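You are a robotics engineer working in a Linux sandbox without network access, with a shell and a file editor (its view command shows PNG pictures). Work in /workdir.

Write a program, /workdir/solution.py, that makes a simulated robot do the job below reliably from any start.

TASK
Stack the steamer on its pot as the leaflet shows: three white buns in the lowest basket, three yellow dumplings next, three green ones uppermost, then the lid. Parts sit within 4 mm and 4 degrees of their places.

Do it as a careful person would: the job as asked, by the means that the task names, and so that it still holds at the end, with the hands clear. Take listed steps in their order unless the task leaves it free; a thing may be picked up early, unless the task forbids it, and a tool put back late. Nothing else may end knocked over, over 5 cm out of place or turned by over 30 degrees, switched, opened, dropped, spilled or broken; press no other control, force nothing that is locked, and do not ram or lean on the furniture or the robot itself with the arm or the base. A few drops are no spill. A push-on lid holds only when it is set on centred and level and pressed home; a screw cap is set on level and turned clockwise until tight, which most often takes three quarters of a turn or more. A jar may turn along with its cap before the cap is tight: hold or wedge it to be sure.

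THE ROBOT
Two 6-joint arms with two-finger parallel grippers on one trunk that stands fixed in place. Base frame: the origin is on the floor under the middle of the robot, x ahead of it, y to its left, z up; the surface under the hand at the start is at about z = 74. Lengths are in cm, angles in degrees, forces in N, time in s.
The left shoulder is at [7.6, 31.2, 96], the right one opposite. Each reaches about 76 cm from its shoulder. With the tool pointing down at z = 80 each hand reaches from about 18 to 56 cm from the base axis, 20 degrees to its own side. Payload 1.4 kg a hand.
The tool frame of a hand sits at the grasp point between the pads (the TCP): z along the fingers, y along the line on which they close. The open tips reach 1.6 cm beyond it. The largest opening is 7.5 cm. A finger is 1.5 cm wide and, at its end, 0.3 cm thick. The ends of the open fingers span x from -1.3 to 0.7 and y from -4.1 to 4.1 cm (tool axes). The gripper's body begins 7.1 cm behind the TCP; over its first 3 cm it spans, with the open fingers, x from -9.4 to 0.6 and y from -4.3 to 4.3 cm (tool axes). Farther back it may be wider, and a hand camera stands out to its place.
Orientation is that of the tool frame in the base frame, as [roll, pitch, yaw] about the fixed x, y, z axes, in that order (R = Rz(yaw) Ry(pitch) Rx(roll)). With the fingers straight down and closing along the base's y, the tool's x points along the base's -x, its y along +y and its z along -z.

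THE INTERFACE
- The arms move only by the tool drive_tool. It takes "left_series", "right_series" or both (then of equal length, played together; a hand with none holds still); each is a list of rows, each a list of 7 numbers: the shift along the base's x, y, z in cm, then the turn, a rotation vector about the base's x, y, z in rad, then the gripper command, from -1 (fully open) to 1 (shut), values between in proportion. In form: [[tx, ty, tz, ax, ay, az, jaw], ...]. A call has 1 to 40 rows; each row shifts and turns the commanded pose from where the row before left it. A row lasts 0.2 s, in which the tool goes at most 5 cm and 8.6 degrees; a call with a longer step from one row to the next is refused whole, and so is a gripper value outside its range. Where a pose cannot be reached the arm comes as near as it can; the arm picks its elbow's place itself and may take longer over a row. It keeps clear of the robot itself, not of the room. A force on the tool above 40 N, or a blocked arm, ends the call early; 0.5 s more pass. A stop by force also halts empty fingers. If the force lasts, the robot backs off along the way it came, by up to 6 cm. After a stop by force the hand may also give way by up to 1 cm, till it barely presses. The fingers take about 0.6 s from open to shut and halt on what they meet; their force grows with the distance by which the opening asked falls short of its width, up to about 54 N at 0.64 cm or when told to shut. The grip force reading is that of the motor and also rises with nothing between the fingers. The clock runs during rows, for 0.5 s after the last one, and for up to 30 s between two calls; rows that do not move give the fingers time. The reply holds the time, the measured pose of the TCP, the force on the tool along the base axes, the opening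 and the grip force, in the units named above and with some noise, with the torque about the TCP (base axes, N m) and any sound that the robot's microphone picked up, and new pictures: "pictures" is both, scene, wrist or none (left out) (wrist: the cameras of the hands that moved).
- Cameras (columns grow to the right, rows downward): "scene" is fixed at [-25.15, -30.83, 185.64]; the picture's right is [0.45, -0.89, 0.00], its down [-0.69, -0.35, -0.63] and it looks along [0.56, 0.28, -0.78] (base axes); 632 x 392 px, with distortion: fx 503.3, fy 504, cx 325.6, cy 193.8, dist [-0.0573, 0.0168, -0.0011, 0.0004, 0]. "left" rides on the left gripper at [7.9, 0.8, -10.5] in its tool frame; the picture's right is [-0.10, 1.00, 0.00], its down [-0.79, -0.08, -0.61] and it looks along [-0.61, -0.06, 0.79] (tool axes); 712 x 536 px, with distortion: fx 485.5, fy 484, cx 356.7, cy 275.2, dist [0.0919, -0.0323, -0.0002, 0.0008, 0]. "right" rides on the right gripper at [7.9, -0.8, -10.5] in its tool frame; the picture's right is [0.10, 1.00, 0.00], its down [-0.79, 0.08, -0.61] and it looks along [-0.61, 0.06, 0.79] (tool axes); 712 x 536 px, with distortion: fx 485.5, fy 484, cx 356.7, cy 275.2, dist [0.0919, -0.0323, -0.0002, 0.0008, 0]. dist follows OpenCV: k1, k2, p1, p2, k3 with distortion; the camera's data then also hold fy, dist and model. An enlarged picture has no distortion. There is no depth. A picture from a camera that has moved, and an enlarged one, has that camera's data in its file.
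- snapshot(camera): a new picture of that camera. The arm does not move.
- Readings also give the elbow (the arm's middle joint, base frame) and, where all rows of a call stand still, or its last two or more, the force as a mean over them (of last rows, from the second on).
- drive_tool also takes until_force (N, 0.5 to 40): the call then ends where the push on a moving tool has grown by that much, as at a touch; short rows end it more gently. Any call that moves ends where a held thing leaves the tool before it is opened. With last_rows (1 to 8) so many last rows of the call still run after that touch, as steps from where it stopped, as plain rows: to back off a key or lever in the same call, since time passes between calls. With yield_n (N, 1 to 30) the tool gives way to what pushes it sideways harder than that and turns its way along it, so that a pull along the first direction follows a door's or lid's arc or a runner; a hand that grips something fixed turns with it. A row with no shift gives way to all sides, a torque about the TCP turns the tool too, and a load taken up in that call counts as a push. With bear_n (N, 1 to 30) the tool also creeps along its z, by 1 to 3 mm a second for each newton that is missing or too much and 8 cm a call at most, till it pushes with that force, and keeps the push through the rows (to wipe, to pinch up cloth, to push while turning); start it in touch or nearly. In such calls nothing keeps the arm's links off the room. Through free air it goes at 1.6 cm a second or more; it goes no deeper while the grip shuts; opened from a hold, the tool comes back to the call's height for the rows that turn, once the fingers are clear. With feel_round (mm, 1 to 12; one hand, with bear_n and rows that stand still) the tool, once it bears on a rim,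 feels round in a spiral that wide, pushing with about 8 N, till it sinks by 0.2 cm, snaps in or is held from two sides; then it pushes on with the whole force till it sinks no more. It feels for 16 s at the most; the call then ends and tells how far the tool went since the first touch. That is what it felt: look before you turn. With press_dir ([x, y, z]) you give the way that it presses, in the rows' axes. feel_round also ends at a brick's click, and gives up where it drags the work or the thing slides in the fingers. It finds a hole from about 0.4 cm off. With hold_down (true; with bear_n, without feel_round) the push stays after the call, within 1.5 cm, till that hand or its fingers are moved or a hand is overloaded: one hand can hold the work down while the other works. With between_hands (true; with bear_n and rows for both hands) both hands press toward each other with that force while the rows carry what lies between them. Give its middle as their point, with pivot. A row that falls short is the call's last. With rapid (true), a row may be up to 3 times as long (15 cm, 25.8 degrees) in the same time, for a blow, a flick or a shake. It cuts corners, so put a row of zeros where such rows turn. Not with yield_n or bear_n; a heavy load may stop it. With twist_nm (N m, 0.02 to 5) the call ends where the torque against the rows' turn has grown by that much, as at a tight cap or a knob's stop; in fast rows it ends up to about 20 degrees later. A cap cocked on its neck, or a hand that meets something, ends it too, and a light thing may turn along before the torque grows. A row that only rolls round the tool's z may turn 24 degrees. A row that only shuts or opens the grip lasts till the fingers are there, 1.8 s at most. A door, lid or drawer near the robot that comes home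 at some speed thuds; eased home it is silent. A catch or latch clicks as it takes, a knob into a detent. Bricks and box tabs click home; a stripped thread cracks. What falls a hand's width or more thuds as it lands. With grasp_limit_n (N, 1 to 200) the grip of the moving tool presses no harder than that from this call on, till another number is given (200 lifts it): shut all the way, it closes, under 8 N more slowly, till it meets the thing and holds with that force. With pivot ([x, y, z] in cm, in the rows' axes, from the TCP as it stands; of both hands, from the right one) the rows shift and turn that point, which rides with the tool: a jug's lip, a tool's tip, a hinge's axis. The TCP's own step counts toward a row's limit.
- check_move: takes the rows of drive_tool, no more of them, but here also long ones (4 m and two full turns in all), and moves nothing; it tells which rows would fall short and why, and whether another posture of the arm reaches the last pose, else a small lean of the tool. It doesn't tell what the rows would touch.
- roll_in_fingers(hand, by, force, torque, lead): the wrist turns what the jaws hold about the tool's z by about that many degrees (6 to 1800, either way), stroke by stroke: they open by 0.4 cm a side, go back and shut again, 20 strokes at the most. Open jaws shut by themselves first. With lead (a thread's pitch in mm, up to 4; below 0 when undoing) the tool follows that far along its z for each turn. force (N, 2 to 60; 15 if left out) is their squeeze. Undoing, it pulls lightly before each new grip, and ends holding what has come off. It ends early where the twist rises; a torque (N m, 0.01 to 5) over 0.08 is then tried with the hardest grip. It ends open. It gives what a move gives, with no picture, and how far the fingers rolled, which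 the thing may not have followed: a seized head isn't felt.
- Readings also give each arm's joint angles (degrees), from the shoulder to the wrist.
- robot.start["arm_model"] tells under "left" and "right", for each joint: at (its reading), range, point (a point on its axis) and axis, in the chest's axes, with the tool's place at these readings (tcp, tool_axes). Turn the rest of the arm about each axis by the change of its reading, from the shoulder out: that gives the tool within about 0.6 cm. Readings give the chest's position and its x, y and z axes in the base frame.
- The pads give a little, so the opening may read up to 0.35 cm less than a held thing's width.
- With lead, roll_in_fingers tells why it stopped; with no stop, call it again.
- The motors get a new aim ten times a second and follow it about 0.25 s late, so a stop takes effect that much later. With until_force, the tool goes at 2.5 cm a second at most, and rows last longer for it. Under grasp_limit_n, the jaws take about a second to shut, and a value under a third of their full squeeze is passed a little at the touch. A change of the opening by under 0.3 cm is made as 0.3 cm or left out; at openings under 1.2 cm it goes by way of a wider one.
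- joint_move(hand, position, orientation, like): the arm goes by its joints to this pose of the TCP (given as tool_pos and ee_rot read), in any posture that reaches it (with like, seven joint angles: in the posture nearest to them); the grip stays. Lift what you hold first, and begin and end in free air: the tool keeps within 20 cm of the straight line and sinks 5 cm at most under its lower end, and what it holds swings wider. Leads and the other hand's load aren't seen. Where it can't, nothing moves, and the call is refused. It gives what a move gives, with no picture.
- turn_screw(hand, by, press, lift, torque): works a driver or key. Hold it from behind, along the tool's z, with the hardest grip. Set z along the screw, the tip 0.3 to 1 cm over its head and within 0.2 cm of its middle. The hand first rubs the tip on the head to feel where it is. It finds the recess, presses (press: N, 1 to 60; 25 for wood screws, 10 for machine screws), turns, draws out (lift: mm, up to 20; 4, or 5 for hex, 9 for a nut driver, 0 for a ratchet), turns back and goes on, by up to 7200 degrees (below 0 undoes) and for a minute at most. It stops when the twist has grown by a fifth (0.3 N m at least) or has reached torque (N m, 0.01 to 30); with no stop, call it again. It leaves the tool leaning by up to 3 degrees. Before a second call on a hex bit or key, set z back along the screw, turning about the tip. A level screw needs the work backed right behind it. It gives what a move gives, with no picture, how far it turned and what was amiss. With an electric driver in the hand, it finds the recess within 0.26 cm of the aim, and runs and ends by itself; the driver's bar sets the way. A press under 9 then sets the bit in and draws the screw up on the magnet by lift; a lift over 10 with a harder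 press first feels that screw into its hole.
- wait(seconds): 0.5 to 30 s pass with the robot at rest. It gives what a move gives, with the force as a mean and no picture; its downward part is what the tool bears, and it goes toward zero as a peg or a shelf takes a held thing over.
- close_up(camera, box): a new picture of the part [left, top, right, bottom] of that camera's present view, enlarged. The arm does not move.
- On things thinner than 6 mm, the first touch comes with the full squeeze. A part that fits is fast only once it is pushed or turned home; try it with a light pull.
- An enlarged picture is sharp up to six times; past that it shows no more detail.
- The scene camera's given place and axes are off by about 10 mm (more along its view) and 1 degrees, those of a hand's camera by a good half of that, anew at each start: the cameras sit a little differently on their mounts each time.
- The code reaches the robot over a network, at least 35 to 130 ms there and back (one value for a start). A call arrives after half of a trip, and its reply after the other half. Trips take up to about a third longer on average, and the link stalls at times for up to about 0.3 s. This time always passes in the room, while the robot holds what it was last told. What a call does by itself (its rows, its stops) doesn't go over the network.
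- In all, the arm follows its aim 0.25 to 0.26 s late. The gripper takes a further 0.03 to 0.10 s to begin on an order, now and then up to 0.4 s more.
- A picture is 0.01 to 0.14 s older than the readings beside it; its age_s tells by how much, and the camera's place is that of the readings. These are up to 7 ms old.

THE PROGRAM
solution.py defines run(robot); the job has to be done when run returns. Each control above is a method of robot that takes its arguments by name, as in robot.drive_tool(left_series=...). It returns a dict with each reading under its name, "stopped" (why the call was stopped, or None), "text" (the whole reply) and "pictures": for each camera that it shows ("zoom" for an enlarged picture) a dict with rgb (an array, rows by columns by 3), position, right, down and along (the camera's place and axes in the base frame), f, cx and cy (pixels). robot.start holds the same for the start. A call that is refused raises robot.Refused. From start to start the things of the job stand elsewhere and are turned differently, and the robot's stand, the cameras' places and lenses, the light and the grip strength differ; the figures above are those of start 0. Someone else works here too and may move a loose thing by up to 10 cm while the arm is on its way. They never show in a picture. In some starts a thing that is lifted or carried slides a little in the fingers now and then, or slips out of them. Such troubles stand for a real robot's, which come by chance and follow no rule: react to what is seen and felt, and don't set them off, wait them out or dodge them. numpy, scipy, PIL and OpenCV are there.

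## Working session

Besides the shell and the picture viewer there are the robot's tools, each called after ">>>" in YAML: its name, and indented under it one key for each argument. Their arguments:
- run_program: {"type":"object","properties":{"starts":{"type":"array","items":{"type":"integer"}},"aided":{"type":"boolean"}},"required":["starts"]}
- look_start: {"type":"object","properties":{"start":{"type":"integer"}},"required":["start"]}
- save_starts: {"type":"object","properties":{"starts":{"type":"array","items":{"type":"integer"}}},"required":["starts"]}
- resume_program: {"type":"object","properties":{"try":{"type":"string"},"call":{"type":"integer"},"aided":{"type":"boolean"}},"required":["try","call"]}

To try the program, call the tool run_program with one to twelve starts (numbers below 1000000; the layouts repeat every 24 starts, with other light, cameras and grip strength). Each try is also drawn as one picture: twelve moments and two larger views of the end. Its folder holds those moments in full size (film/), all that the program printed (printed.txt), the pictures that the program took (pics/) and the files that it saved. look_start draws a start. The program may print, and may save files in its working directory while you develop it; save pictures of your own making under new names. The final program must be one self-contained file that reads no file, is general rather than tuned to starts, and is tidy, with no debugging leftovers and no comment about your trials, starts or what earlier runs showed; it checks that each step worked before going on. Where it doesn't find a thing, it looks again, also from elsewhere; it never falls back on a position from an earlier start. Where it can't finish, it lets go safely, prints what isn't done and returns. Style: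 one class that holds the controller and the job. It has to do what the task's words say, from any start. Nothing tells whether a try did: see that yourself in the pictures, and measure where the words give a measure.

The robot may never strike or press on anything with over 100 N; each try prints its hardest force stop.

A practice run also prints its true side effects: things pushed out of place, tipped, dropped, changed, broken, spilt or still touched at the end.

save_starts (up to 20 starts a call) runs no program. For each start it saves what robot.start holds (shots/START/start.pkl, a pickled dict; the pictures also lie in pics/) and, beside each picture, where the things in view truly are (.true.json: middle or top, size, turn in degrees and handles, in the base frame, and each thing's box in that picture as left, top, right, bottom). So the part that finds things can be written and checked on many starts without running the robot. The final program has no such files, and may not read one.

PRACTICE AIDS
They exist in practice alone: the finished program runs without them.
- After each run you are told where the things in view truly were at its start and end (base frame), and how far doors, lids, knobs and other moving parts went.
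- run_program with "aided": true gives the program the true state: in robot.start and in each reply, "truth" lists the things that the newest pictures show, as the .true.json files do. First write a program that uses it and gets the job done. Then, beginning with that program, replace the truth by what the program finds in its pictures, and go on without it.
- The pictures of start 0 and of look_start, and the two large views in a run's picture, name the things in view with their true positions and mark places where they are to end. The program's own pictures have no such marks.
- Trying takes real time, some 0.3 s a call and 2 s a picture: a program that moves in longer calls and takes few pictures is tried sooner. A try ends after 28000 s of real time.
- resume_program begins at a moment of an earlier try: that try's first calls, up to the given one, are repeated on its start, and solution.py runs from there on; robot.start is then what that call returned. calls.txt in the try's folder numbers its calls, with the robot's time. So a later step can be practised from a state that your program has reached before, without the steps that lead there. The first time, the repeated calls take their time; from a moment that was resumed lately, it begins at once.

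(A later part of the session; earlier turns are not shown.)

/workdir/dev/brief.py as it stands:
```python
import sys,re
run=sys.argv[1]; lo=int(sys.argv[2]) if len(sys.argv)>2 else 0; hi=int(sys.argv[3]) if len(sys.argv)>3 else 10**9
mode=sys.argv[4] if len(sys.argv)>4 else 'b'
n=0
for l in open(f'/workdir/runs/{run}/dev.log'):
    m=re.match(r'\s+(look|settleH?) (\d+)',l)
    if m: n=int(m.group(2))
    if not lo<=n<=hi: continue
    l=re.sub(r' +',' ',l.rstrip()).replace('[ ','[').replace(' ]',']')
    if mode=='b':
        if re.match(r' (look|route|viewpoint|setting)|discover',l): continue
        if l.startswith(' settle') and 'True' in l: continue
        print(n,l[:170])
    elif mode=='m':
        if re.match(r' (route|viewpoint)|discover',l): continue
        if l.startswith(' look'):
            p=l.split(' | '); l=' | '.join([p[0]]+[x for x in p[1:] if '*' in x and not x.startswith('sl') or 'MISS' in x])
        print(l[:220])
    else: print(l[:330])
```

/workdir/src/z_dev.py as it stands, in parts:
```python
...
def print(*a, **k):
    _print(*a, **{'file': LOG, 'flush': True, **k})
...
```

View /tmp/a.png

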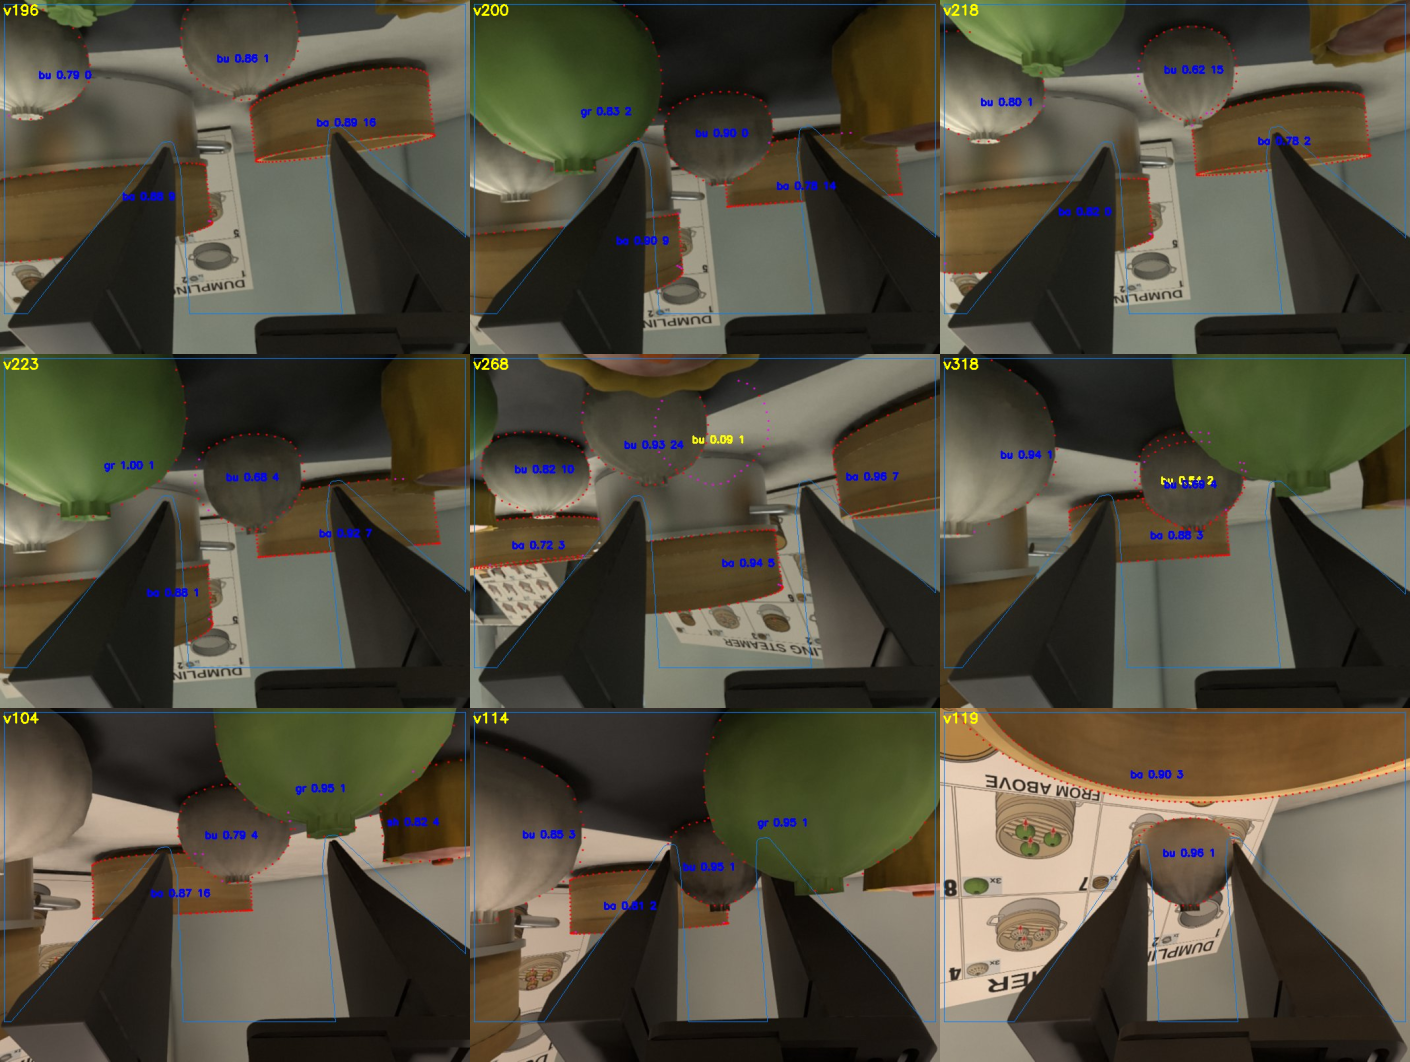

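```bash
cd /workdir && for s in 0 1 2 4 6 7 8 10; do echo "== $s"; python dev/brief.py 013_start$s | awk '/ plan /{h=$7; o=$9; t=$11; inc=$13} /closed/ && $3!="basket" && $3!="lid" {printf "%s:%s%s(%s,%d,%d)=%s  ",$1,substr(h,1,1),substr($3,1,2),o,t,inc,$4}'; echo; done; cat runs/013_start0/printed.txt | tail -5; sed -n 200,216p runs/013_start0/calls.txt
```

```text
== 0
205:lbu(6.8,48,0)=2.95  226:lbu(6.8,48,0)=3.15  242:lbu(6.8,48,0)=3.3  289:lbu(6.8,48,0)=3.15  303:lbu(6.8,48,0)=3.34  340:lbu(6.8,48,0)=3.17  361:lbu(6.8,48,0)=3.74  393:lbu(5.8,51,6)=4.03  421:lbu(6.8,30,-8)=3.85  463:lbu(5.8,54,-6)=3.63  488:lbu(6.8,51,0)=3.74  526:lbu(5.2,51,6)=3.76  553:lbu(5.2,30,-8)=3.87  595:lbu(6.8,48,0)=3.83  716:lsh(5.9,54,0)=3.08  745:lsh(5.9,51,0)=3.08  782:lsh(5.9,36,-5)=3.17  823:lsh(4.9,51,6)=3.23  1139:lgr(6.1,54,0)=3.43  1170:lgr(6.1,45,17)=3.32  1201:lgr(6.1,36,-9)=3.48  
== 1
189:lbu(6.8,51,0)=3.83  221:rbu(6.8,51,0)=3.81  252:rbu(5.8,54,-6)=3.92  292:lbu(6.8,33,-9)=4.0  490:lsh(5.9,54,0)=3.04  523:rsh(5.9,54,0)=3.08  554:lsh(5.9,36,-5)=3.12  636:lgr(6.1,54,0)=3.3  665:rgr(6.1,54,6)=3.3  699:lgr(6.1,39,-10)=3.37  739:lgr(6.1,54,0)=3.37  767:rgr(5.1,57,7)=3.34  809:lgr(5.1,39,-10)=3.37  846:lgr(6.1,54,0)=3.3  876:lgr(5.1,42,-16)=2.79  914:lgr(4.4,39,-10)=2.93  950:lgr(4.4,39,-15)=2.95  984:lgr(6.1,57,0)=3.34  1010:rgr(5.1,57,0)=3.28  1056:lgr(6.1,54,0)=3.34  1103:rgr(5.1,57,0)=3.23  1142:lgr(4.4,39,-15)=3.01  1186:rgr(5.1,57,0)=3.26  1222:lgr(5.1,39,-15)=2.9  1249:rgr(5.1,57,0)=3.28  1275:rgr(5.1,57,0)=3.37  1321:rgr(5.1,57,0)=3.23  1358:lgr(5.1,39,-15)=2.99  1404:lgr(6.1,54,0)=3.28  1433:rgr(4.4,57,0)=3.28  1466:lgr(5.1,39,-15)=2.86  
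== 2
94:lbu(6.8,48,0)=3.84  127:lbu(5.8,51,6)=3.93  154:lbu(6.8,30,-8)=3.63  170:lbu(6.8,30,-8)=3.86  291:lsh(5.9,51,0)=3.08  322:lsh(5.9,51,0)=3.08  368:lsh(5.9,36,-5)=3.16  409:lsh(4.2,33,-9)=3.21  453:lsh(4.2,36,-5)=3.07  615:lgr(6.1,54,0)=3.35  645:lgr(6.1,48,12)=3.44  676:lgr(6.1,36,-9)=3.44  713:lgr(6.1,54,0)=3.36  740:rgr(5.1,60,7)=3.37  775:lgr(5.1,39,-15)=3.37  
== 4
109:lbu(6.8,48,0)=3.7  151:rbu(5.8,54,-6)=3.82  184:lbu(6.8,33,-13)=4.08  307:lsh(5.9,54,0)=3.02  340:lsh(5.9,48,0)=3.1  369:lsh(5.9,36,-5)=3.14  412:lsh(5.9,54,0)=2.98  449:rsh(4.9,57,0)=3.04  482:lsh(4.9,36,-9)=3.01  535:lsh(5.9,54,0)=2.98  572:lsh(4.9,36,-9)=3.34  614:rsh(4.9,57,0)=2.99  650:lsh(4.9,36,-9)=3.14  693:lsh(5.9,54,0)=3.07  724:rsh(4.9,57,0)=3.02  755:lsh(4.9,36,-9)=2.98  958:lgr(6.1,54,0)=3.26  991:lgr(5.1,57,7)=3.23  1028:lgr(6.1,39,-15)=3.42  
== 6
98:lbu(6.8,48,0)=3.87  128:rbu(6.8,54,0)=3.74  164:lbu(5.8,30,-8)=3.98  212:rbu(5.2,54,0)=3.82  251:rbu(5.2,54,6)=3.93  296:lbu(5.8,30,-12)=3.74  397:lsh(5.9,54,0)=3.07  426:lsh(5.9,51,0)=3.07  461:lsh(5.9,36,-5)=3.09  502:rsh(4.9,57,0)=2.99  539:lsh(4.9,36,-9)=3.38  716:lgr(6.1,54,0)=3.3  746:rgr(6.1,57,0)=3.33  789:lgr(6.1,39,-15)=0.0  819:lgr(6.1,39,-15)=0.0  848:lgr(6.1,36,-9)=0.0  875:lgr(6.1,36,-9)=3.46  951:lgr(5.1,36,-9)=0.0  976:lgr(5.1,36,-9)=0.0  1001:lgr(5.1,36,-9)=0.0  1020:lgr(5.1,36,-9)=0.0  1039:lgr(5.1,36,-9)=3.3  1074:lgr(5.1,36,-9)=3.35  1104:lgr(5.1,36,-9)=3.3  
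== 7
232:lbu(6.8,45,0)=3.83  261:lbu(6.8,48,6)=3.89  296:lbu(6.8,30,-4)=3.89  344:lbu(6.8,45,0)=3.99  372:lbu(6.8,45,0)=3.86  417:rbu(5.2,57,7)=3.93  458:lbu(5.2,27,-7)=3.96  505:lbu(5.2,27,-7)=3.96  692:lsh(5.9,54,0)=3.07  727:lsh(5.9,48,0)=2.97  761:lsh(5.9,33,-4)=3.17  800:lsh(4.2,51,6)=3.23  845:lsh(4.9,51,6)=3.04  889:lsh(4.9,33,-9)=3.17  1017:lgr(6.1,51,0)=3.3  1051:lgr(6.1,48,12)=3.37  1083:lgr(5.1,36,-9)=3.46  1127:lgr(6.1,51,0)=3.3  1168:lgr(6.1,51,0)=3.4  1202:lgr(5.1,39,-15)=3.07  1254:lgr(6.1,51,0)=3.37  1292:lgr(5.1,51,12)=3.46  1329:lgr(5.1,39,-15)=3.33  1379:lgr(5.1,36,-9)=3.1  
== 8
203:lbu(6.8,51,0)=3.38  222:lbu(6.8,51,0)=3.82  256:lbu(6.8,54,6)=3.65  273:lbu(6.8,54,6)=3.73  308:lbu(5.8,33,-9)=3.62  326:lbu(5.8,33,-9)=3.89  396:lbu(6.8,51,0)=3.42  424:lbu(6.8,51,0)=3.49  449:lbu(6.8,51,0)=3.53  476:lbu(6.8,51,0)=3.58  512:lbu(6.8,51,0)=3.55  
== 10
144:lbu(6.8,48,0)=3.81  177:lbu(5.8,51,6)=3.92  207:lbu(6.8,30,-8)=3.74  257:lbu(6.8,54,0)=3.85  296:rbu(5.2,54,6)=3.89  354:lbu(6.8,30,-8)=4.62  370:lbu(6.8,33,-9)=4.59  409:lbu(6.8,30,-8)=4.62  446:lbu(5.2,45,-11)=4.0  514:rbu(6.8,54,-6)=4.4  530:rbu(6.8,54,-6)=4.4  543:rbu(6.8,54,-6)=4.48  559:rbu(6.8,54,-6)=4.4  578:rbu(6.8,54,0)=4.51  593:rbu(6.8,54,0)=4.44  
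calls 1413 clock 2438.2 cpu 208
200 333.8 s snapshot
201 335.8 s drive_tool
202 337.0 s drive_tool
203 338.2 s drive_tool
204 339.8 s drive_tool
205 341.3 s drive_tool
206 344.1 s drive_tool
207 345.9 s drive_tool
208 347.8 s drive_tool
209 349.1 s drive_tool
210 350.5 s drive_tool
211 353.7 s drive_tool
212 356.9 s check_move
213 360.7 s drive_tool
214 361.9 s drive_tool
215 362.1 s check_move
216 363.5 s drive_tool
```

```bash
cd /workdir && python dev/brief.py 013_start8 0 330 m | cut -c1-200 | grep -v "^ settle.*True" | sed -n 1,120p
```

```text
handles 46.4
plan basket [73.4 40.4 74.] left 1.93 4.0 tilt 52.0 incline 0.0 lean 0.0 heads -12.0 -12.0
 look 47 l t96 1 | ba 0.82/43 MISS e[-1.3 0.39 0.17] tl0/0 | ba 0.82/20 MISS e[-1.3 0.39 0.17] tl0/0
a basket is no longer where it was
 look 51 l t103 1 | ba 0.43/6 MISS | ba 0.99/48 MISS
 look 56 l t115 0 |
 look 51 l t115 2 | ba 0.26/4 MISS | ba 0.91/49 MISS
 look 56 l t115 1
plan basket [73.7 40.6 74.] left 1.93 4.0 tilt 52.0 incline 0.0 lean 0.0 heads 36.0 36.0
 look 64 l t134 1
 look 67 l t137 1
closed basket 0.59 [-0.17 -0.09 -0.24 0.29 1.57 0.86]
 setting merit 1.70 [0. 0. 0. 0. 0. -46.1] held [4.48 -7.45 3.07 39.22 -121.78 -18.07]
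 look 78 l t158 0 | ba 0.19/1 MISS | ba 0.70/38 MISS
 look 80 r t159 1 | po 0.35/7 MISS e[0. 0. 0.] tl1/0 | po 0.63/4 MISS e[0. 0. 0.] tl1/0 | ba 0.15/2 MISS | ba 0.87/41 MISS | ba* 0.96/0 e[-0.76 -0.45 0.37] tl4/3
 setting merit 1.70 [0. 0. 0. 0. 0. -50.06] held [4.45 -7.63 2.74 39.4 -123.02 -18.18]
 look 84 r t165 2 | ba 0.14/4 MISS | ba 0.96/42 MISS | ba* 0.95/11 e[-0.08 0.07 0.17] tl1/1
 setting merit 1.70 [0. 0. 0. 0. 0. -49.82] held [4.68 -7.77 2.86 39.35 -122.89 -18.22]
 settleH 90 False 6 [-0.41 -0.38 -0. 0.13 0.21 0.24] -> [0.06 0.09 -0. -0.06 0.06 0.15]
 look 93 r t176 2 | ba 0.14/1 MISS | ba 0.95/41 MISS | ba* 0.94/1 e[-0.14 0.02 -0.02] tl1/0
seated? [0.03 -0.06 0.08 0.19 -0.49 -49.92] -0.1
 look 99 l t187 7 | ba 0.35/1 MISS | ba 0.93/48 MISS
 look 103 r t190 2 | ba 0.16/1 MISS | ba 0.96/55 MISS
reviewed basket [0.1 0.08 0.8 0.36] [2]
 look 107 l t194 0 |
 look 111 r t198 1
 look 107 l t198 1
 look 111 r t198 2
plan bun [61.4 24.3 74.1] left 1.55 6.8 tilt 51.0 incline 0.0 lean 0.0 heads 6.0 -26.0
 look 118 l t216 2 | bu 0.57/33 MISS e[-0.41 0.54 -0.95] tl0/0 | bu 0.49/19 MISS e[-0.41 0.54 -0.95] tl0/0
a bun is no longer where it was
 look 122 l t222 6
 look 126 l t230 3
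 look 122 l t230 7
 look 126 l t230 4
plan bun [61.5 24.2 74.] left 1.55 6.8 tilt 51.0 incline 0.0 lean 0.0 heads -60.0 -38.0
 look 133 l t244 4 | bu 0.78/34 MISS e[-0.39 0.41 -1.] tl0/0 | bu 0.75/27 MISS e[-0.39 0.41 -1.] tl0/0
a bun is no longer where it was
 look 137 l t249 6
 look 141 l t258 3
 look 137 l t258 7
 look 141 l t258 4
plan bun [61.5 24.2 74.] left 1.55 6.8 tilt 51.0 incline 0.0 lean 0.0 heads 6.0 -32.0
 look 148 l t269 2 | bu 0.51/22 MISS e[-0.39 0.4 -1.] tl0/0 | bu 0.78/35 MISS e[-0.39 0.4 -1.] tl0/0
a bun is no longer where it was
 look 152 l t275 6
 look 156 l t283 3
 look 152 l t283 7
 look 156 l t283 4
plan bun [61.5 24.1 74.] left 1.55 6.8 tilt 51.0 incline 0.0 lean 0.0 heads -66.0 -32.0
 look 161 l t297 6
 look 164 l t301 3 | sh 0.68/31 MISS e[-0.88 0.4 -0.94] tl0/0 | sh 0.92/34 MISS e[-0.88 0.4 -0.94] tl0/0
a shumai is no longer where it was
 look 169 l t310 6
 look 173 l t315 8
 look 169 l t315 7
 look 173 l t315 9
plan bun [61.4 24. 74.] left 1.55 6.8 tilt 51.0 incline 0.0 lean 0.0 heads 6.0 -32.0
 look 178 l t328 2 | bu 0.81/45 MISS e[-0.48 0.26 -0.96] tl0/0 | bu 0.84/25 MISS e[-0.48 0.26 -0.96] tl0/0
a bun is no longer where it was
 look 182 l t334 6
 look 186 l t342 3
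 look 182 l t342 7
 look 186 l t342 4
plan bun [61.5 24.1 74.] left 1.54 6.8 tilt 51.0 incline 0.0 lean 0.0 heads -66.0 -32.0
 look 191 l t356 6
 look 196 l t363 5
closed bun 3.38 [-0.23 -0.08 -0.14 -1.28 0.53 -0.38]
the fingers missed the bun
plan bun [61.4 23.8 74.2] left 1.56 6.8 tilt 51.0 incline 0.0 lean 0.0 heads 6.0 -38.0
 look 216 l t395 3
 look 220 l t400 5
closed bun 3.82 [-0.02 0.06 -0.09 0.19 0.36 -0.01]
 look 226 l t409 4 | bu* 0.67/2 e[-0.03 0.39 -0.6] tl0/0
 setting merit 1.03 [0. 0. 0.1 0. 0. -69.] held [1.44 0.01 1.9 6.82 -128.27 -3.05]
 look 231 l t419 2 | bu* 0.92/1 e[0.48 0.19 -0.1] tl6/6
 look 233 r t421 4
 setting merit 1.06 [0. 0. 0.1 0. 0. -69.] held [1.41 0. 1.91 6.9 -128.7 -2.93]
plan bun [55.5 18.2 74.5] left 0.86 6.8 tilt 54.0 incline 6.0 lean 0.0 heads 11.0 28.0
 look 248 l t450 3
 look 253 l t456 5
closed bun 3.65 [-0.08 0.02 0.1 1.14 1.32 0.57]
the fingers missed the bun
plan bun [55.5 18.2 74.5] left 0.87 6.8 tilt 54.0 incline 6.0 lean 0.0 heads 11.0 28.0
 look 266 l t478 4
 look 271 l t484 5
closed bun 3.73 [0.03 0.07 0.05 0.43 0.39 0.34]
 look 278 l t494 4 | bu* 0.69/1 e[-0.58 0.09 -0.58] tl1/0
 setting merit 0.75 [0. 0. 0.1 0. 0. -33.] held [1.4 -0.11 1.85 3.88 -126.16 -11.29]
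 look 283 l t503 3 | bu* 0.81/5 e[-0.34 0.35 -0.04] tl6/5
 look 285 r t504 8
 setting merit 0.72 [0. 0. 0.1 0. 0. -33.] held [1.36 -0.14 1.89 4.06 -126.63 -10.89]
plan bun [42.6 13.3 74.] left 0.39 5.8 tilt 33.0 incline -9.0 lean 0.0 heads -132.0 -14.0
 look 299 l t538 5
 look 302 l t541 4
closed bun 3.62 [-0.14 -0.08 -0.06 -0.26 1.37 0.4]
the fingers missed the bun
plan bun [42.6 13.3 74.1] left 0.38 5.8 tilt 33.0 incline -9.0 lean 0.0 heads -132.0 -14.0
 look 318 l t568 5
 look 322 l t573 5
closed bun 3.89 [-0.05 0. -0.14 -0.61 1.15 0.42]
 look 330 l t584 4 | bu* 0.79/3 e[-0.5 -0.39 -0.86] tl1/0
 setting merit -0.04 [0. 0. 0.25 -0.17 6.31 62.94] held [1.03 0.16 2.3 -141.18 -87.57 44.11]
```

```bash
cd /workdir && python dev/brief.py 013_start10 195 375 f | grep -v "viewpoint" | sed 's/ | sl[^|]*//g; s/ tl0\/0//g' | cut -c1-230 | sed -n 1,100p; ls runs/013_start10/pics | head -5; ls runs/013_start10/film
```

```text
 look 201 l t355 5 | sh 0.91/6 e[-0.38 -0.12 -0.04] | gr 0.85/6 e[-0.48 -0.16 -0.05] | bu 0.97/3 e[-0.39 -0.21 -0.02]
 settle 202 True 1 [-0.11 -0.37 -0.26 -0.61 0.33 0.3] -> [-0.04 -0.24 -0.21 -0.17 0.01 0.54]
 look 205 l t360 5 | sh 1.00/3 e[-0.38 -0.12 -0.04] | gr 0.94/1 e[-0.48 -0.15 -0.04] | bu 0.97/1 e[-0.4 -0.21 -0.02]
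 settleH 206 True 1 [0.44 -0.45 0. -0.15 -0.57 -0.18] -> [0.07 -0.04 0. 0.4 0.3 0.1]
 settle 207 True 1 [-0.35 0.23 -1.06 1.24 1.68 0.12] -> [-0.14 0.13 -0.04 0.75 0.87 0.16]
closed bun 3.74 [-0.17 0.15 -0.03 0.79 0.94 0.17]
 look 212 l t370 6 | sh 1.00/0 e[-0.38 -0.11 -0.04] | gr 0.83/2 e[-0.47 -0.15 -0.04] | gr 1.00/1 e[-0.34 -0.11 -0.05] | bu* 0.75/3 e[-0.41 -0.12 0.01] tl1/2
 setting merit 0.49 [0. 0. 0.45 -0. -0. -93.] held [1.01 0.23 2.21 59.26 -138.15 -1.9]
 route l -9 7 7 ends [3.2 2.9] least 2.3
 look 217 l t382 5 | ba 0.95/9 e[-0.27 -0.04 0.01] | bu 0.96/7 e[-0.32 -0.05 -0.05] | bu 0.97/1 e[-0.4 -0.08 0.] | bu* 0.75/1 e[-0.37 -0.06 0.03] tl7/7
 look 219 r t383 6 | ba 0.97/4 e[-0.27 -0.07 0.01] | bu 0.82/9 e[-0.38 -0.17 -0.02] | bu 1.00/1 e[-0.3 -0.08 -0.06] | bu* 0.83/2 e[-0.3 -0.14 -0.06] tl8/7
 setting merit 0.59 [0. 0. 0.1 -0. -0. -90.] held [1.01 0.19 2.32 59.93 -139.25 -1.08]
 settle 221 True 2 [0.08 0.38 -1.01 0.03 2.48 2.45] -> [-0.03 -0.04 0.15 0.32 1.12 0.56]
 settleH 227 True 5 [0.19 -0.28 -0. -0.12 -0.18 -0.09] -> [-0.03 0.03 0. 0.09 0.42 0.16]
 settle 228 True 0 [0.04 0.01 0.21 0.12 0.47 0.18] -> [0.04 0.01 0.21 0.12 0.47 0.18]
 route l -9 0 0 ends [3.7 7.6] least 3.7
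EVENT 232 None ['heard: thud']
 look 234 l t412 8 | po 0.58/8 e[0. 0. 0.] | ba 0.97/3 e[-0.33 -0.12 0.02] | bu 0.72/1 e[-0.6 -0.22 -0.01] | bu 0.92/5 e[-0.35 -0.11 -0.06] | bu 0.65/9 e[-0.44 -5.16 0.01] tl0/146
 route r -9 0 0 ends [8.5 7.8] least 7.1
 look 238 r t419 5 | po 0.63/3 e[0. 0. 0.] | ba 0.96/20 e[-0.31 -0.38 -0.] | ba 0.96/1 e[-0.31 -0.38 -0.] | bu 0.62/4 e[-0.54 -0.48 -0.04] | bu 0.59/3 e[-0.37 -5.51 -0.02] tl0/146
 route l -9 0 0 ends [7. 4.5] least 4.5
 look 243 l t431 8 | po 0.61/5 e[0. 0. 0.] | ba 0.97/8 e[-0.26 -0.41 0.01] | bu 0.50/3 e[-1.17 -5.95 -0.] tl0/146 | bu 0.70/4 e[-1.17 -5.95 -0.] tl0/146 | bu 0.78/6 e[-0.43 -0.47 -0.04] | bu 0.76/4 e[-0.26 -0.41 -0.06]
reviewed bun [0.42 0.08 0.1 0.] [2, 3, 3]
reviewed bun [0.54 0.05 0.09 0.] [2, 3, 3]
reviewed bun [1.67 0.02 0.09 0.] [2, 3, 3]
plan bun [65.5 1.5 80.4] left 1.55 6.8 tilt 54.0 incline 0.0 lean 0.0 heads -48.0 -57.0
 route r -9 0 0 ends [5.8 4.8] least 3.8
 route l 2 0 0 ends [4.1 2.1] least 2.1
 look 250 l t447 1 | ba 0.97/13 e[-0.26 -0.41 -0.04]
 settle 250 True 0 [-0.15 0.03 -0.27 -0.42 0.65 0.05] -> [-0.15 0.03 -0.27 -0.42 0.65 0.05]
 look 253 l t452 0 |
 settleH 256 True 3 [0.26 -0.13 -0. 0.15 -0.14 -0.23] -> [0.05 0.12 -0. 0.44 0.67 -0.03]
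 settle 257 True 1 [-0.15 0.2 -1.07 0.8 1.57 -0.02] -> [-0.03 0.11 -0.16 0.53 0.91 -0.05]
closed bun 3.85 [-0.05 0.07 -0.13 0.56 0.86 -0.13]
 look 261 l t462 0 |
 setting merit 1.07 [0. 0. 0.1 0. 0. -75.] held [1.63 -0.01 1.82 -32.58 -121.57 16.6]
 route l -9 0 0 ends [1.9 2.7] least 1.9
 look 266 l t469 2 | ba 0.90/14 e[-0.25 -0.41 -0.07] | bu* 0.90/2 e[-0.21 -0.37 0.03] tl6/5
 look 268 r t471 4 | ba 0.95/14 e[-0.25 -0.38 -0.06] | bu 0.72/3 e[-0.42 -0.46 -0.11] | bu* 0.96/4 e[-0.28 -0.36 -0.04] tl6/5
 setting merit 1.03 [0. 0. 0.1 0. 0. -75.] held [1.68 -0.08 1.79 -32.75 -122.14 16.42]
 settle 268 True 0 [0.12 0.02 -0.59 0.97 0.63 -0.05] -> [0.12 0.02 -0.59 0.97 0.63 -0.05]
 settleH 272 True 3 [0.11 -0.24 -0. 0.21 0.01 0.2] -> [0.04 0.02 -0. -0.03 0.34 0.17]
 settle 276 False 3 [-0.15 0.12 -0.79 0.26 1.16 0.19] -> [0.08 0.1 -0.19 -2.19 0.81 -1.24]
plan bun [63.8 7.5 80.3] right 0.66 5.2 tilt 54.0 incline 6.0 lean 0.0 heads 36.0 33.0
 route l -9 0 0 ends [3.7 7.1] least 3.7
 route r -9 0 0 ends [8.9 2.6] least 2.6
 look 285 r t502 2 | ba 0.93/34 e[-0.32 -0. -0.11] tl1/0 | ba 0.93/8 e[-0.32 -0. -0.11] tl1/0 | bu 0.84/4 e[-0.52 -0.12 -0.14]
 settle 286 True 1 [-0.04 0.31 -0.22 -0.21 0.1 0.18] -> [0.04 0.02 -0.55 -0.29 0.29 -0.08]
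 look 289 r t508 1 | ba 0.69/8 e[-0.32 -0.07 -0.07] tl1/0
 settleH 290 True 1 [0.18 0.07 -0. -0.15 0.38 0.11] -> [-0.08 -0.12 0. -0.52 1.03 0.06]
 settle 296 False 6 [-0.34 -0.3 -1.67 -1.27 2.25 0.06] -> [-0.1 -0.04 -0.28 -0.53 1.16 0.2]
closed bun 3.89 [-0.1 -0.07 -0.28 -0.65 1.15 0.22]
 look 300 r t523 1 | ba 0.69/4 e[-0.33 -0.1 -0.07] tl1/0
 setting merit 1.00 [0. 0. 0.1 0. 0. 45.] held [1.77 -0.15 1.87 -65.45 -108.63 26.24]
 route r -9 0 0 ends [2.2 2.7] least 2.2
 look 305 r t530 2 | ba 0.94/7 e[-0.33 -0.1 -0.07] tl1/0 | bu* 0.80/2 e[-0.34 -0.29 -0.] tl5/5
 look 307 l t531 5 | ba 0.87/9 e[-0.3 -0.11 -0.04] tl1/0 | bu 0.35/1 e[0.34 -3.79 -0.08] tl0/146 | bu 0.71/18 e[0.34 -3.79 -0.08] tl0/146 | bu 0.77/2 e[-0.2 -0.19 -0.04] | bu* 0.88/2 e[-0.3 -0.24 -0.04] tl5/5
 setting merit 1.07 [0. 0. 0.1 0. 0. 45.] held [1.85 -0.13 1.94 -65.23 -107.93 26.16]
 settle 307 True 0 [0.19 0.01 -0.04 0.33 -0.16 0.12] -> [0.19 0.01 -0.04 0.33 -0.16 0.12]
 settleH 309 True 1 [0.26 0.08 -0. 0.22 0.1 -0.13] -> [0.02 -0.06 -0. -0.16 0.75 -0.14]
 settle 310 True 0 [0.02 -0.02 -0.14 -0.2 0.83 -0.12] -> [0.02 -0.02 -0.14 -0.2 0.83 -0.12]
plan bun [59.8 4.1 80.3] left 0.33 5.2 tilt 30.0 incline -4.0 lean 0.0 heads -15.0 -3.0
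 route r -9 0 0 ends [4.3 10.1] least 4.3
 route l -9 0 0 ends [7.3 3.2] least 2.7
 look 319 l t556 4 | ba 0.95/12 e[-0.32 -0.26 -0.06] | bu 0.94/5 e[-0.32 -0.27 -0.08] | bu 0.47/18 MISS e[0.41 -3.92 -0.11] tl0/146 | bu 0.53/7 MISS e[0.41 -3.92 -0.11] tl0/146 | bu 0.68/1 e[-0.44 -0.36 -0.05]
a bun is no longer where it was
 route l -9 0 0 ends [3.8 6.3] least 3.5
 look 323 l t562 7 | po 0.59/3 e[0. 0. 0.] | ba 0.96/5 e[-0.32 -0.24 -0.05] | bu 0.65/0 e[-0.44 -0.33 -0.04] | bu 0.88/1 e[-0.3 -0.26 -0.07]
 route r -9 0 0 ends [6.3 5.3] least 4.2
 look 327 r t570 6 | po 0.55/1 e[0. 0. 0.] | ba 0.96/3 e[-0.34 -0.25 -0.05] | bu 0.65/1 e[-0.43 -0.35 -0.05] | bu 0.85/1 e[-0.32 -0.26 -0.08]
discover bun [59.75 7.55 80.38] 0.76 2 0
 look 323 l t570 8 | po 0.64/1 e[0. 0. 0.] | ba 0.95/3 e[-0.35 -0.25 -0.04] | bu 0.58/1 e[0.22 -0.21 -0.05] tl0/146 | bu 0.81/1 e[-0.45 -0.34 -0.05] | bu 0.90/0 e[-0.34 -0.26 -0.07]
 look 327 r t570 6 | po 0.63/2 e[0. 0. 0.] | ba 0.96/4 e[-0.36 -0.25 -0.05] | bu 0.78/7 e[0.18 -0.17 -0.04] tl0/146 | bu 0.80/1 e[-0.45 -0.35 -0.05]
plan bun [59.5 7.7 80.4] left 0.65 6.8 tilt 30.0 incline -8.0 lean 0.0 heads 18.0 -21.0
 route r -9 0 0 ends [5.3 4.9] least 4.9
 route l -9 0 0 ends [7.3 1.2] least 1.2
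 look 334 l t582 4 | ba 0.95/7 e[-0.37 -0.25 -0.05] | bu 0.47/4 MISS e[0.18 -0.17 -0.04] tl0/146 | bu 0.63/1 MISS e[0.18 -0.17 -0.04] tl0/146 | bu 0.83/0 e[-0.45 -0.35 -0.05] | bu 0.89/2 e[-0.37 -0.27 -0.08]
a bun is no longer where it was
 route l -9 0 0 ends [1.3 7.9] least 1.3
 look 338 l t586 7 | po 0.57/7 e[0. 0. 0.] | ba 0.97/18 e[-0.37 -0.22 -0.04] | bu 0.72/3 e[-0.46 -0.31 -0.06] | bu 0.87/3 e[-0.35 -0.24 -0.08]
 route r -9 0 0 ends [4.9 5.9] least 4.9
 look 342 r t591 6 | po 0.59/8 e[0. 0. 0.] | ba 0.96/1 e[-0.37 -0.22 -0.04] | bu 0.82/4 e[-0.44 -0.3 -0.06] | bu 0.76/5 e[-0.36 -0.22 -0.08]
discover bun [59.4 7.55 80.39] 0.73 2 0
 look 338 l t591 7 | po 0.60/3 e[0. 0. 0.] | ba 0.97/6 e[-0.38 -0.21 -0.04] | bu 0.50/1 MISS e[0.29 -0.38 -0.03] tl0/146 | bu 0.68/1 MISS e[0.29 -0.38 -0.03] tl0/146 | bu 0.81/2 e[-0.44 -0.29 -0.06] | bu 0.75/1 e[-0.36 -0.21 -0.08
 look 342 r t591 7 | po 0.57/8 e[0. 0. 0.] | ba 0.97/1 e[-0.38 -0.22 -0.04] | bu 0.75/9 e[0.26 -0.27 -0.02] tl0/146 | bu 0.86/3 e[-0.42 -0.29 -0.06] | bu 0.85/1 e[-0.36 -0.22 -0.09]
plan bun [59.6 7.6 80.4] left 0.21 6.8 tilt 30.0 incline -8.0 lean 0.0 heads 18.0 -21.0
 route r -9 0 0 ends [6.3 5.] least 5.0
 route l -9 0 0 ends [7.9 1.2] least 1.2
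 look 349 l t604 5 | ba 0.97/1 e[-0.38 -0.22 -0.04] | bu 0.56/1 e[0.25 -0.24 -0.02] tl0/146 | bu 0.77/0 e[-0.42 -0.29 -0.06] | bu 0.89/1 e[-0.36 -0.22 -0.08]
 settle 349 True 0 [-0.17 -0.11 -0.28 0.39 0.5 -0.42] -> [-0.17 -0.11 -0.28 0.39 0.5 -0.42]
 look 352 l t608 3 | ba 0.94/3 e[-0.48 -0.22 -0.04] | bu 0.86/0 e[-0.52 -0.19 -0.06] | bu 0.80/3 e[-0.36 -0.21 -0.09]
 settleH 353 True 1 [0.09 -0.22 -0. -0.17 0.12 -0.13] -> [-0. 0.02 -0. 0.24 0.34 0.07]
 settle 354 True 1 [-0.19 0.12 -0.95 0.65 1.22 0.08] -> [-0. 0.07 -0.07 0.3 0.42 0.12]
closed bun 4.62 [0.33 -0.23 0.47 -0.64 -0.61 -0.06]
the fingers missed the bun
plan bun [59.6 7.6 80.4] left 0.26 6.8 tilt 33.0 incline -9.0 lean 0.0 heads 24.0 -21.0
 route l -9 0 0 ends [2.3 1.1] least 1.1
 look 363 l t632 4 | ba 0.95/22 e[-0.24 -0.29 -0.05] | ba 0.94/1 e[-0.24 -0.29 -0.05] | bu 0.86/4 e[-0.38 -0.46 -0.07] | bu 1.00/2 e[-0.32 -0.38 -0.1]
 settle 364 True 1 [-0.13 -0.25 -0.21 -0.07 0.29 -0.42] -> [-0.11 -0.19 -0.18 0.09 0.24 -0.32]
 look 367 l t638 3 | ba 0.95/3 e[-0.25 -0.28 -0.03] | bu 0.56/4 e[-0.34 -0.35 -0.08]
000_left.json
000_left.png
000_right.json
000_right.png
000_scene.json
00_0s.png
01_39s.png
02_92s.png
03_130s.png
04_180s.png
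05_254s.png
06_359s.png
07_502s.png
08_698s.png
09_817s.png
10_963s.png
11_1094s.png
```

```bash
cd /workdir && for s in 2 1; do echo "=== $s"; python dev/brief.py 013_start$s | grep -v " plan \|closed" | cut -c1-110 | awk '{printf "%s ; ", $0} /reviewed/{print ""}' | sed 's/reviewed/rv/g; s/\[[0-9, ]*\] ;/;/g' | cut -c1-420 | head -62; done
```

```text
=== 2
0 handles 44.8 ; 71 seated? [0.08 0.04 0.14 -0.11 -1.48 -44.2] -0.6 ; 81 rv basket [0.13 0.2 0.48 1.06] ; 
154 the fingers missed the bun ; 200 rv bun [0.21 0.01 0.04 0.] ; 
200 rv bun [0.16 0.02 0.09 0.] ; 
200 rv bun [0.12 0. 0.09 0.] ; 
229 seated? [-0.06 -0.1 0.02 -0.05 0.07 -48.68] 0.3 ; 239 rv basket [0.42 0.06 0.3 0.5] ; 
269 seated? [0.05 -0. 0.11 -0.18 -0.83 -51.4] 0.5 ; 279 rv basket [0.19 0.15 0.4 0.97] ; 
348 a shumai is no longer where it was ; 395 rv shumai [0.16 0.02 0.08 0.] ; 
395 rv shumai [0.15 0.01 0.04 0.] ; 
395 rv shumai [0.42 0.01 0.14 0.] ; 
435 rv shumai [0.24 0.03 0.16 0.] ; 
435 rv shumai [0.19 0.01 0.13 0.] ; 
435 rv shumai [0.38 0.01 0.08 0.] ; 
480 rv shumai [0.19 0.02 0.29 0.] ; 
480 rv shumai [0.16 0.01 0.22 0.] ; 
480 rv shumai [0.16 0.01 0.11 0.] ; 
514 seated? [0.16 -0.03 0.25 -0.06 2.08 -83.69] -0.5 ; 524 rv basket [0.3 0.08 0.44 1.39] ; 
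555 seated? [-0.08 -0.02 0.06 -0.04 -0.25 -79.84] 0.3 ; 565 rv basket [0.46 0.06 0.27 0.01] ; 
593 seated? [0.11 -0.06 0.01 -0.16 -0.74 -78.01] -0.1 ; 603 rv basket [0.26 0.01 0.33 0.1] ; 
701 rv green [0.33 0.06 0.31 0.] ; 
701 rv green [0.39 0.03 0.01 0.] ; 
701 rv green [0.41 0.01 0.05 0.] ; 
775  settle 775 False 6 [-0. 0.13 -0.89 0.7 0.91 0.39] -> [-0.24 0.01 -0.31 -0.35 0.97 -0.27] ; 803 rv green [0.15 0.06 0.24 0.] ; 
803 rv green [0.27 0.04 0.04 0.] ; 
803 rv green [0.15 0.03 0.03 0.] ; 
842 seated? [0.01 0.01 0.39 0.09 -0.56 72.26] 0 ; 852 seated? [0.62 1.14 0.39 0.4 0.11 75.16] 0 ; 860 seated? [-0.04 -0.04 0.06 0.15 0.08 74.88] 0 ; 874 rv lid [0.62 0.15 0.36 0.] ; 
906 seated? [-0.05 -0. -0.19 0.34 0.46 77.78] 0 ; 916 rv lid [0.71 0.31 0.79 0.] ; 
946 seated? [0.1 -0.01 -0.24 0.09 0.65 78.15] 0 ; 956 rv lid [1.27 0.06 0.11 0.] ; 
988 seated? [-0.01 -0.06 -0.15 0. 0.37 77.84] 0 ; 998 rv lid [0.19 0.1 1.6 0.] ; 
998 Not in place: basket, basket ; 998 END 1002 1724.0 ; 
=== 1
0 handles 44.1 ; 76 seated? [-0.12 0.1 -0.09 0.23 0.18 -36.36] -0.4 ; 87 rv basket [0.33 0.01 0.16 0.57] ; 
123 seated? [0.05 -0.04 0.11 -0.19 -1.04 -32.86] -0.1 ; 133 rv basket [0.35 0.06 0.12 0.27] ; 
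165 seated? [0.04 -0.01 -0.07 0.14 0.39 -30.47] -0.1 ; 175 rv basket [0.22 0.06 0.1 0.26] ; 
225 EVENT 226 stopped in row 10 (right hand): the held thing left the tool; the commanded pose is now the meas ; 225 SHORT 226 stopped in row 10 (right hand): the held thing left the tool; the commanded pose is now the meas ; 225 the bun slipped out of the right hand ; 273  settleH 273 False 6 [0.11 0.23 -0. 0.04 0.14 0.05] -> [-0.08 -0.06 0. -0.58 0.64 0.15] ; 275 SHORT 276 None ['right hand out of reach, approached
323 rv bun [0.28 0.05 0.08 0.] ; 
323 rv bun [0.24 0.01 0.03 0.] ; 
348 the basket cannot be set down as it is held ; 375 the basket cannot be set down as it is held ; 413 seated? [-0.04 0.07 0.05 0.62 -0.24 -94.38] 0.1 ; 423 rv basket [0.44 0.04 0.28 0.21] ; 
454 seated? [0.07 -0.02 0.35 0.17 -0.47 -90.96] 0.1 ; 463 seated? [-0.01 0.08 0.06 0.1 -0.18 -90.9] 0.1 ; 473 rv basket [0.2 0.11 0.13 0.09] ; 
580 rv shumai [0.18 0.04 0.15 0.] ; 
580 rv shumai [0.14 0.03 0.06 0.] ; 
580 rv shumai [0.12 0.03 0.06 0.] ; 
613 seated? [-0.03 0.09 -0.01 0.18 0.01 -49.8] -0.2 ; 623 rv basket [0.08 0.1 0.24 0.43] ; 
699  settle 699 False 6 [-0.21 0.19 -0.77 1.17 1.92 0.02] -> [0. -0.01 -0.16 1.44 0.19 -0.11] ; 725 rv green [0.31 0.04 0.22 0.] ; 
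725 rv green [0.38 0.04 0.05 0.] ; 
725 rv green [0.27 0.02 0.07 0.] ; 
793 rv green [0.3 0.02 0.1 0.] ; 
793 rv green [0.21 0.02 0.06 0.] ; 
793 rv green [0.31 0.01 0.12 0.] ; 
809  settle 809 False 6 [-0.05 0.01 -1.06 0.56 0.78 -0.04] -> [-0.06 0.04 -0.28 0.01 -0.18 -0.05] ; 834 rv green [0.33 0.05 0.28 0.] ; 
834 rv green [0.26 0.04 0.11 0.] ; 
834 rv green [0.38 0. 0.05 0.] ; 
876  settle 876 False 6 [0.07 0.02 -1.04 0.26 0.66 0.29] -> [-0.12 0.16 -0.31 -0.88 0.31 -0.09] ; 876 the fingers missed the green ; 897 rv green [0.24 0.04 0.24 0.] ; 
897 rv green [0.26 0.04 0.14 0.] ; 
897 rv green [0.47 0.01 0.18 0.] ; 
914  settle 914 False 6 [-0.05 0.1 -0.92 0.44 0.89 -0.02] -> [-0.17 0.02 -0.34 0.02 0.52 -0.23] ; 914 the fingers missed the green ; 930 rv green [0.2 0.05 0.33 0.] ; 
930 rv green [0.2 0.04 0.14 0.] ; 
930 rv green [0.6 0. 0.19 0.] ; 
950  settle 950 False 6 [-0.05 0.03 -1.26 0.46 0.91 -0.23] -> [-0.14 -0.04 -0.34 -0.84 0.29 -0.76] ; 950 the fingers missed the green ; 962 rv green [0.3 0.05 0.41 0.] ; 
962 rv green [0.28 0.04 0.12 0.] ; 
962 rv green [0.73 0.06 0.45 0.] ; 
962 no hold was found for a green ; 970 rv green [0.44 0.05 0.5 0.] ; 
970 rv green [0.42 0.04 0.11 0.] ; 
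970 rv green [0.65 0.07 0.56 0.] ; 
1025 no hold was found for a green ; 1035 rv green [0.27 0.01 0.17 0.] ; 
1035 rv green [0.3 0.01 0.1 0.] ; 
1035 rv green [0.76 0.06 0.7 0.] ; 
1035 no hold was found for a green ; 1043 rv green [0.43 0.01 0.25 0.] ; 
1043 rv green [0.5 0.01 0.14 0.] ; 
1043 rv green [0.98 0.04 0.7 0.] ; 
1080 a green is no longer where it was ; 1131 rv green [0.26 0.07 0.22 0.] ; 
1131 rv green [0.32 0.02 0.07 0.] ; 
1131 rv green [0.6 0.02 0.74 0.] ; 
1161  settleH 1161 False 6 [0.04 -0.16 -0. 0.22 0.13 -0.34] -> [-0.19 0.04 0. 0.39 0.52 -0.25] ; 1174 rv green [0.27 0.07 0.49 0.] ; 
1174 rv green [0.46 0.03 0.14 0.] ; 
1174 rv green [0.43 0.03 0.03 0.] ; 
1222  settle 1222 False 6 [-0.04 0.06 -1.25 0.44 1.27 0.45] -> [-0.19 -0.05 -0.25 -1.09 0.87 -0.26] ; 1222 the fingers missed the green ; 1234 rv green [0.34 0.07 0.72 0.] ; 
1234 rv green [0.51 0.01 0.04 0.] ; 
1234 rv green [0.57 0.05 0.03 0.] ; 
1253 EVENT 1254 stopped in row 14 (right hand): the held thing left the tool; the commanded pose is now the me ; 1253 SHORT 1254 stopped in row 14 (right hand): the held thing left the tool; the commanded pose is now the me ; 1253 the green slipped out of the right hand ; 1294  settleH 1294 False 6 [0.05 0.13 0. 0.09 -0.16 0.15] -> [-0.05 -0.04 0. -0.12 0.17 0.05] ; 1305 rv green [0.37 0.06 0.9 0.] ; 
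1305 rv green [0.48 0.03 0.06 0.] ; 
1305 rv green [0.7 0.02 0.1 0.] ; 
1358  settle 1358 False 6 [-0.09 0.01 -1.52 0.21 1.77 0.17] -> [-0.23 0.14 -0.25 -0.43 0.48 0.18] ; 1391 rv green [0.74 0.06 1.29 0.] ; 
1391 rv green [0.96 0.05 0.09 0.] ; 
1391 rv green [0.89 0.02 0.05 0.] ; 
1466  settle 1466 False 6 [0.01 0. -0.52 0.05 0.41 0.33] -> [-0.18 0.01 -0.54 -0.44 0.27 0.09] ; 1466 the fingers missed the green ; 1466 Stopped: the step with the green did not succeed ; 1466 Not in place: basket, bun, bun, bun, shumai, basket, green, green, green, lid ; 1466 END 1474 2498.8 ; 
```

```bash
cd /workdir && cp -r src src_v2 && cat > solution.py <<'E'
import numpy as np
def run(robot):
    s=robot.start
    print([k for k in s], s.get('left_gripper_width'), s.get('left_tool_pos'))
    def go(jaw,n=1,**k):
        r=robot.drive_tool(left_series=[[0,0,0,0,0,0,jaw]]*n,**k)
        b=[(t['centre'],t['size'],t['tilt']) for t in r.get('truth') or [] if 'bun' in t['name'] and t['centre'][1]>19]
        print(jaw,n,k,'->',r['clock'],r['left_gripper_width'],r['left_grip_force'],r['left_wrist_force'],r['stopped'],b)
        return r
    for i in range(4): r=go(1.0,3,grasp_limit_n=4)
    print(r['text'])
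    go(1.0,1,pictures='wrist')
    go(-0.8,3)
    go(-0.8,1,pictures='wrist')
E
```

```text
(no output)
```

>>> resume_program:
  try: "013_start0"
  call: 205
  aided: true

```text
start 0: the program ran to its end; ended at 352 s after 7 calls; force stops 0; side effects: st bun0 broken; picture: runs/014_start0/film.png
truly, at the start (base frame, cm): steamer pot middle [63.3, 3.9, 77.0], turned -135.0 degrees; steamer basket middle [71.9, 37.6, 76.9], turned -135.0 degrees; pork bun middle [60.1, 21.7, 76.9], turned -96.0 degrees; pork bun middle [41.0, 12.0, 76.9], turned 104.0 degrees; pork bun middle [54.2, 16.0, 76.9], turned -16.0 degrees; steamer basket middle [80.5, 16.2, 76.9], turned -124.0 degrees; shumai dumpling middle [35.1, 6.3, 76.8], turned -176.0 degrees; shumai dumpling middle [58.8, 29.0, 76.8], turned -136.0 degrees; shumai dumpling middle [48.2, 10.3, 76.8], turned 64.0 degrees; steamer basket middle [46.4, -15.9, 76.9], turned -70.0 degrees; cabbage dumpling middle [52.8, 23.3, 76.8], turned -56.0 degrees; cabbage dumpling middle [42.3, 4.7, 76.8], turned 144.0 degrees; cabbage dumpling middle [46.9, 17.6, 76.8], turned 24.0 degrees; steamer lid middle [27.6, -7.6, 76.9], turned -133.0 degrees; dumpling board middle [49.1, 15.4, 74.6], turned -136.0 degrees
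truly, at the end (base frame, cm): steamer pot middle [63.3, 3.8, 77.0], turned -135.0 degrees; steamer basket middle [63.4, 3.9, 82.1], turned -135.0 degrees; pork bun middle [60.3, 21.7, 76.9], turned -87.0 degrees; pork bun middle [41.0, 12.0, 76.9], turned 104.0 degrees; pork bun middle [54.2, 16.0, 76.9], turned -16.0 degrees; steamer basket middle [80.5, 16.2, 76.9], turned -124.0 degrees; shumai dumpling middle [35.1, 6.3, 76.8], turned -176.0 degrees; shumai dumpling middle [58.8, 29.0, 76.8], turned -136.0 degrees; shumai dumpling middle [48.2, 10.3, 76.8], turned 64.0 degrees; steamer basket middle [46.4, -15.9, 76.9], turned -70.0 degrees; cabbage dumpling middle [52.8, 23.3, 76.8], turned -56.0 degrees; cabbage dumpling middle [42.3, 4.7, 76.8], turned 144.0 degrees; cabbage dumpling middle [46.9, 17.6, 76.8], turned 24.0 degrees; steamer lid middle [27.6, -7.6, 76.9], turned -133.0 degrees; dumpling board middle [49.1, 15.4, 74.6], turned -136.0 degrees; steamer leaflet middle [76.0, -20.6, 87.3], turned -129.0 degrees
['stopped', 'text', 'clock', 'left_tool_pos', 'left_ee_rot', 'left_wrist_force', 'left_torque', 'left_gripper_width', 'left_grip_force', 'left_joint angles', 'left_elbow', 'right_tool_pos', 'right_ee_rot', 'right_wrist_force', 'right_torque', 'right_gripper_width', 'right_grip_force', 'right_joint angles', 'right_elbow', "left joints allow a turn about the tool's z of", 'chest position', 'chest axes', 'truth', 'pictures', 'arm_model'] 6.84 [59.55, 21.92, 78.25]
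1.0 3 {'grasp_limit_n': 4} -> 344.1 4.03 2.7 [-1.5, 1.3, 0.6] None [([60.2, 21.8, 76.9], [4.6, 4.6, 3.4], 0)]
1.0 3 {'grasp_limit_n': 4} -> 345.9 3.43 10.0 [-1.5, 0.8, 0.3] None [([60.2, 21.8, 76.9], [4.6, 4.6, 3.4], 0)]
1.0 3 {'grasp_limit_n': 4} -> 347.8 2.88 3.2 [-2.5, 1.2, 0.2] None [([60.3, 21.7, 76.9], [4.6, 4.6, 3.4], 1)]
1.0 3 {'grasp_limit_n': 4} -> 349.1 2.95 7.6 [-2.2, 0.5, -0.3] None [([60.3, 21.7, 76.9], [4.6, 4.6, 3.4], 1)]
clock: 349.1
left_tool_pos: [59.44, 21.92, 78.18]
left_ee_rot: [175.3, 50.0, 138.3]
left_wrist_force: [-2.2, 0.5, -0.3]
left_mean force: [-3.15, 0.71, -0.13]
left_torque: [-0.05, -0.08, -0.04]
left_gripper_width: 2.95
left_grip_force: 7.6
left_joint angles: [3.2, 46.5, 0.0, 98.9, -10.8, 65.8, -26.0]
left_elbow: [27.1, 28.79, 114.18]
right_tool_pos: [54.45, -12.2, 96.2]
right_ee_rot: [123.6, 18.4, 179.3]
right_wrist_force: [-7.8, 1.0, -1.5]
right_mean force: [-7.72, 1.28, -0.79]
right_torque: [-0.07, -0.01, -0.1]
right_gripper_width: 7.5
right_grip_force: 0.0
right_joint angles: [4.5, 47.0, 0.0, 59.1, 48.5, 35.6, 8.6]
right_elbow: [27.19, -28.3, 114.01]
left joints allow a turn about the tool's z of: [90.0, -150.0]
chest position: [-0.0, 0.0, 95.99]
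chest axes: [[1.0, 0.0, 0.0], [0.0, 1.0, 0.0], [0.0, 0.0, 1.0]]
1.0 1 {'pictures': 'wrist'} -> 349.9 2.95 7.6 [-2.7, -0.1, 0.2] None [([60.3, 21.7, 76.9], [4.6, 4.6, 3.4], 1)]
-0.8 3 {} -> 351.4 6.75 0.3 [-1.5, 1.2, -0.6] None [([60.3, 21.7, 76.9], [4.6, 4.6, 3.4], 0)]
-0.8 1 {'pictures': 'wrist'} -> 352.2 6.75 0.1 [-2.1, 1.3, -0.3] None [([60.3, 21.7, 76.9], [4.6, 4.6, 3.4], 0)]
```

```bash
cd /workdir && cat > dev/g0.py <<'E'
import numpy as np
def mk(robot):
    out=[]
    def go(w,n=1,**k):
        jaw=max(1-2*w/7.5,-1)
        r=robot.drive_tool(left_series=[[0,0,0,0,0,0,jaw]]*n,**k)
        print('%.2f'%w,n,list(k.values()),'t%.1f'%r['clock'],r['left_gripper_width'],r['left_grip_force'],r['stopped'] or '',end=' | ')
        return r
    return go
E
cat dev/g0.py - > solution.py <<'E'
def run(robot):
    go=mk(robot)
    go(0,3,grasp_limit_n=4)
    for i in range(5): go(0,1)
    print()
    go(6.8,1)
E
```

```text
(no output)
```

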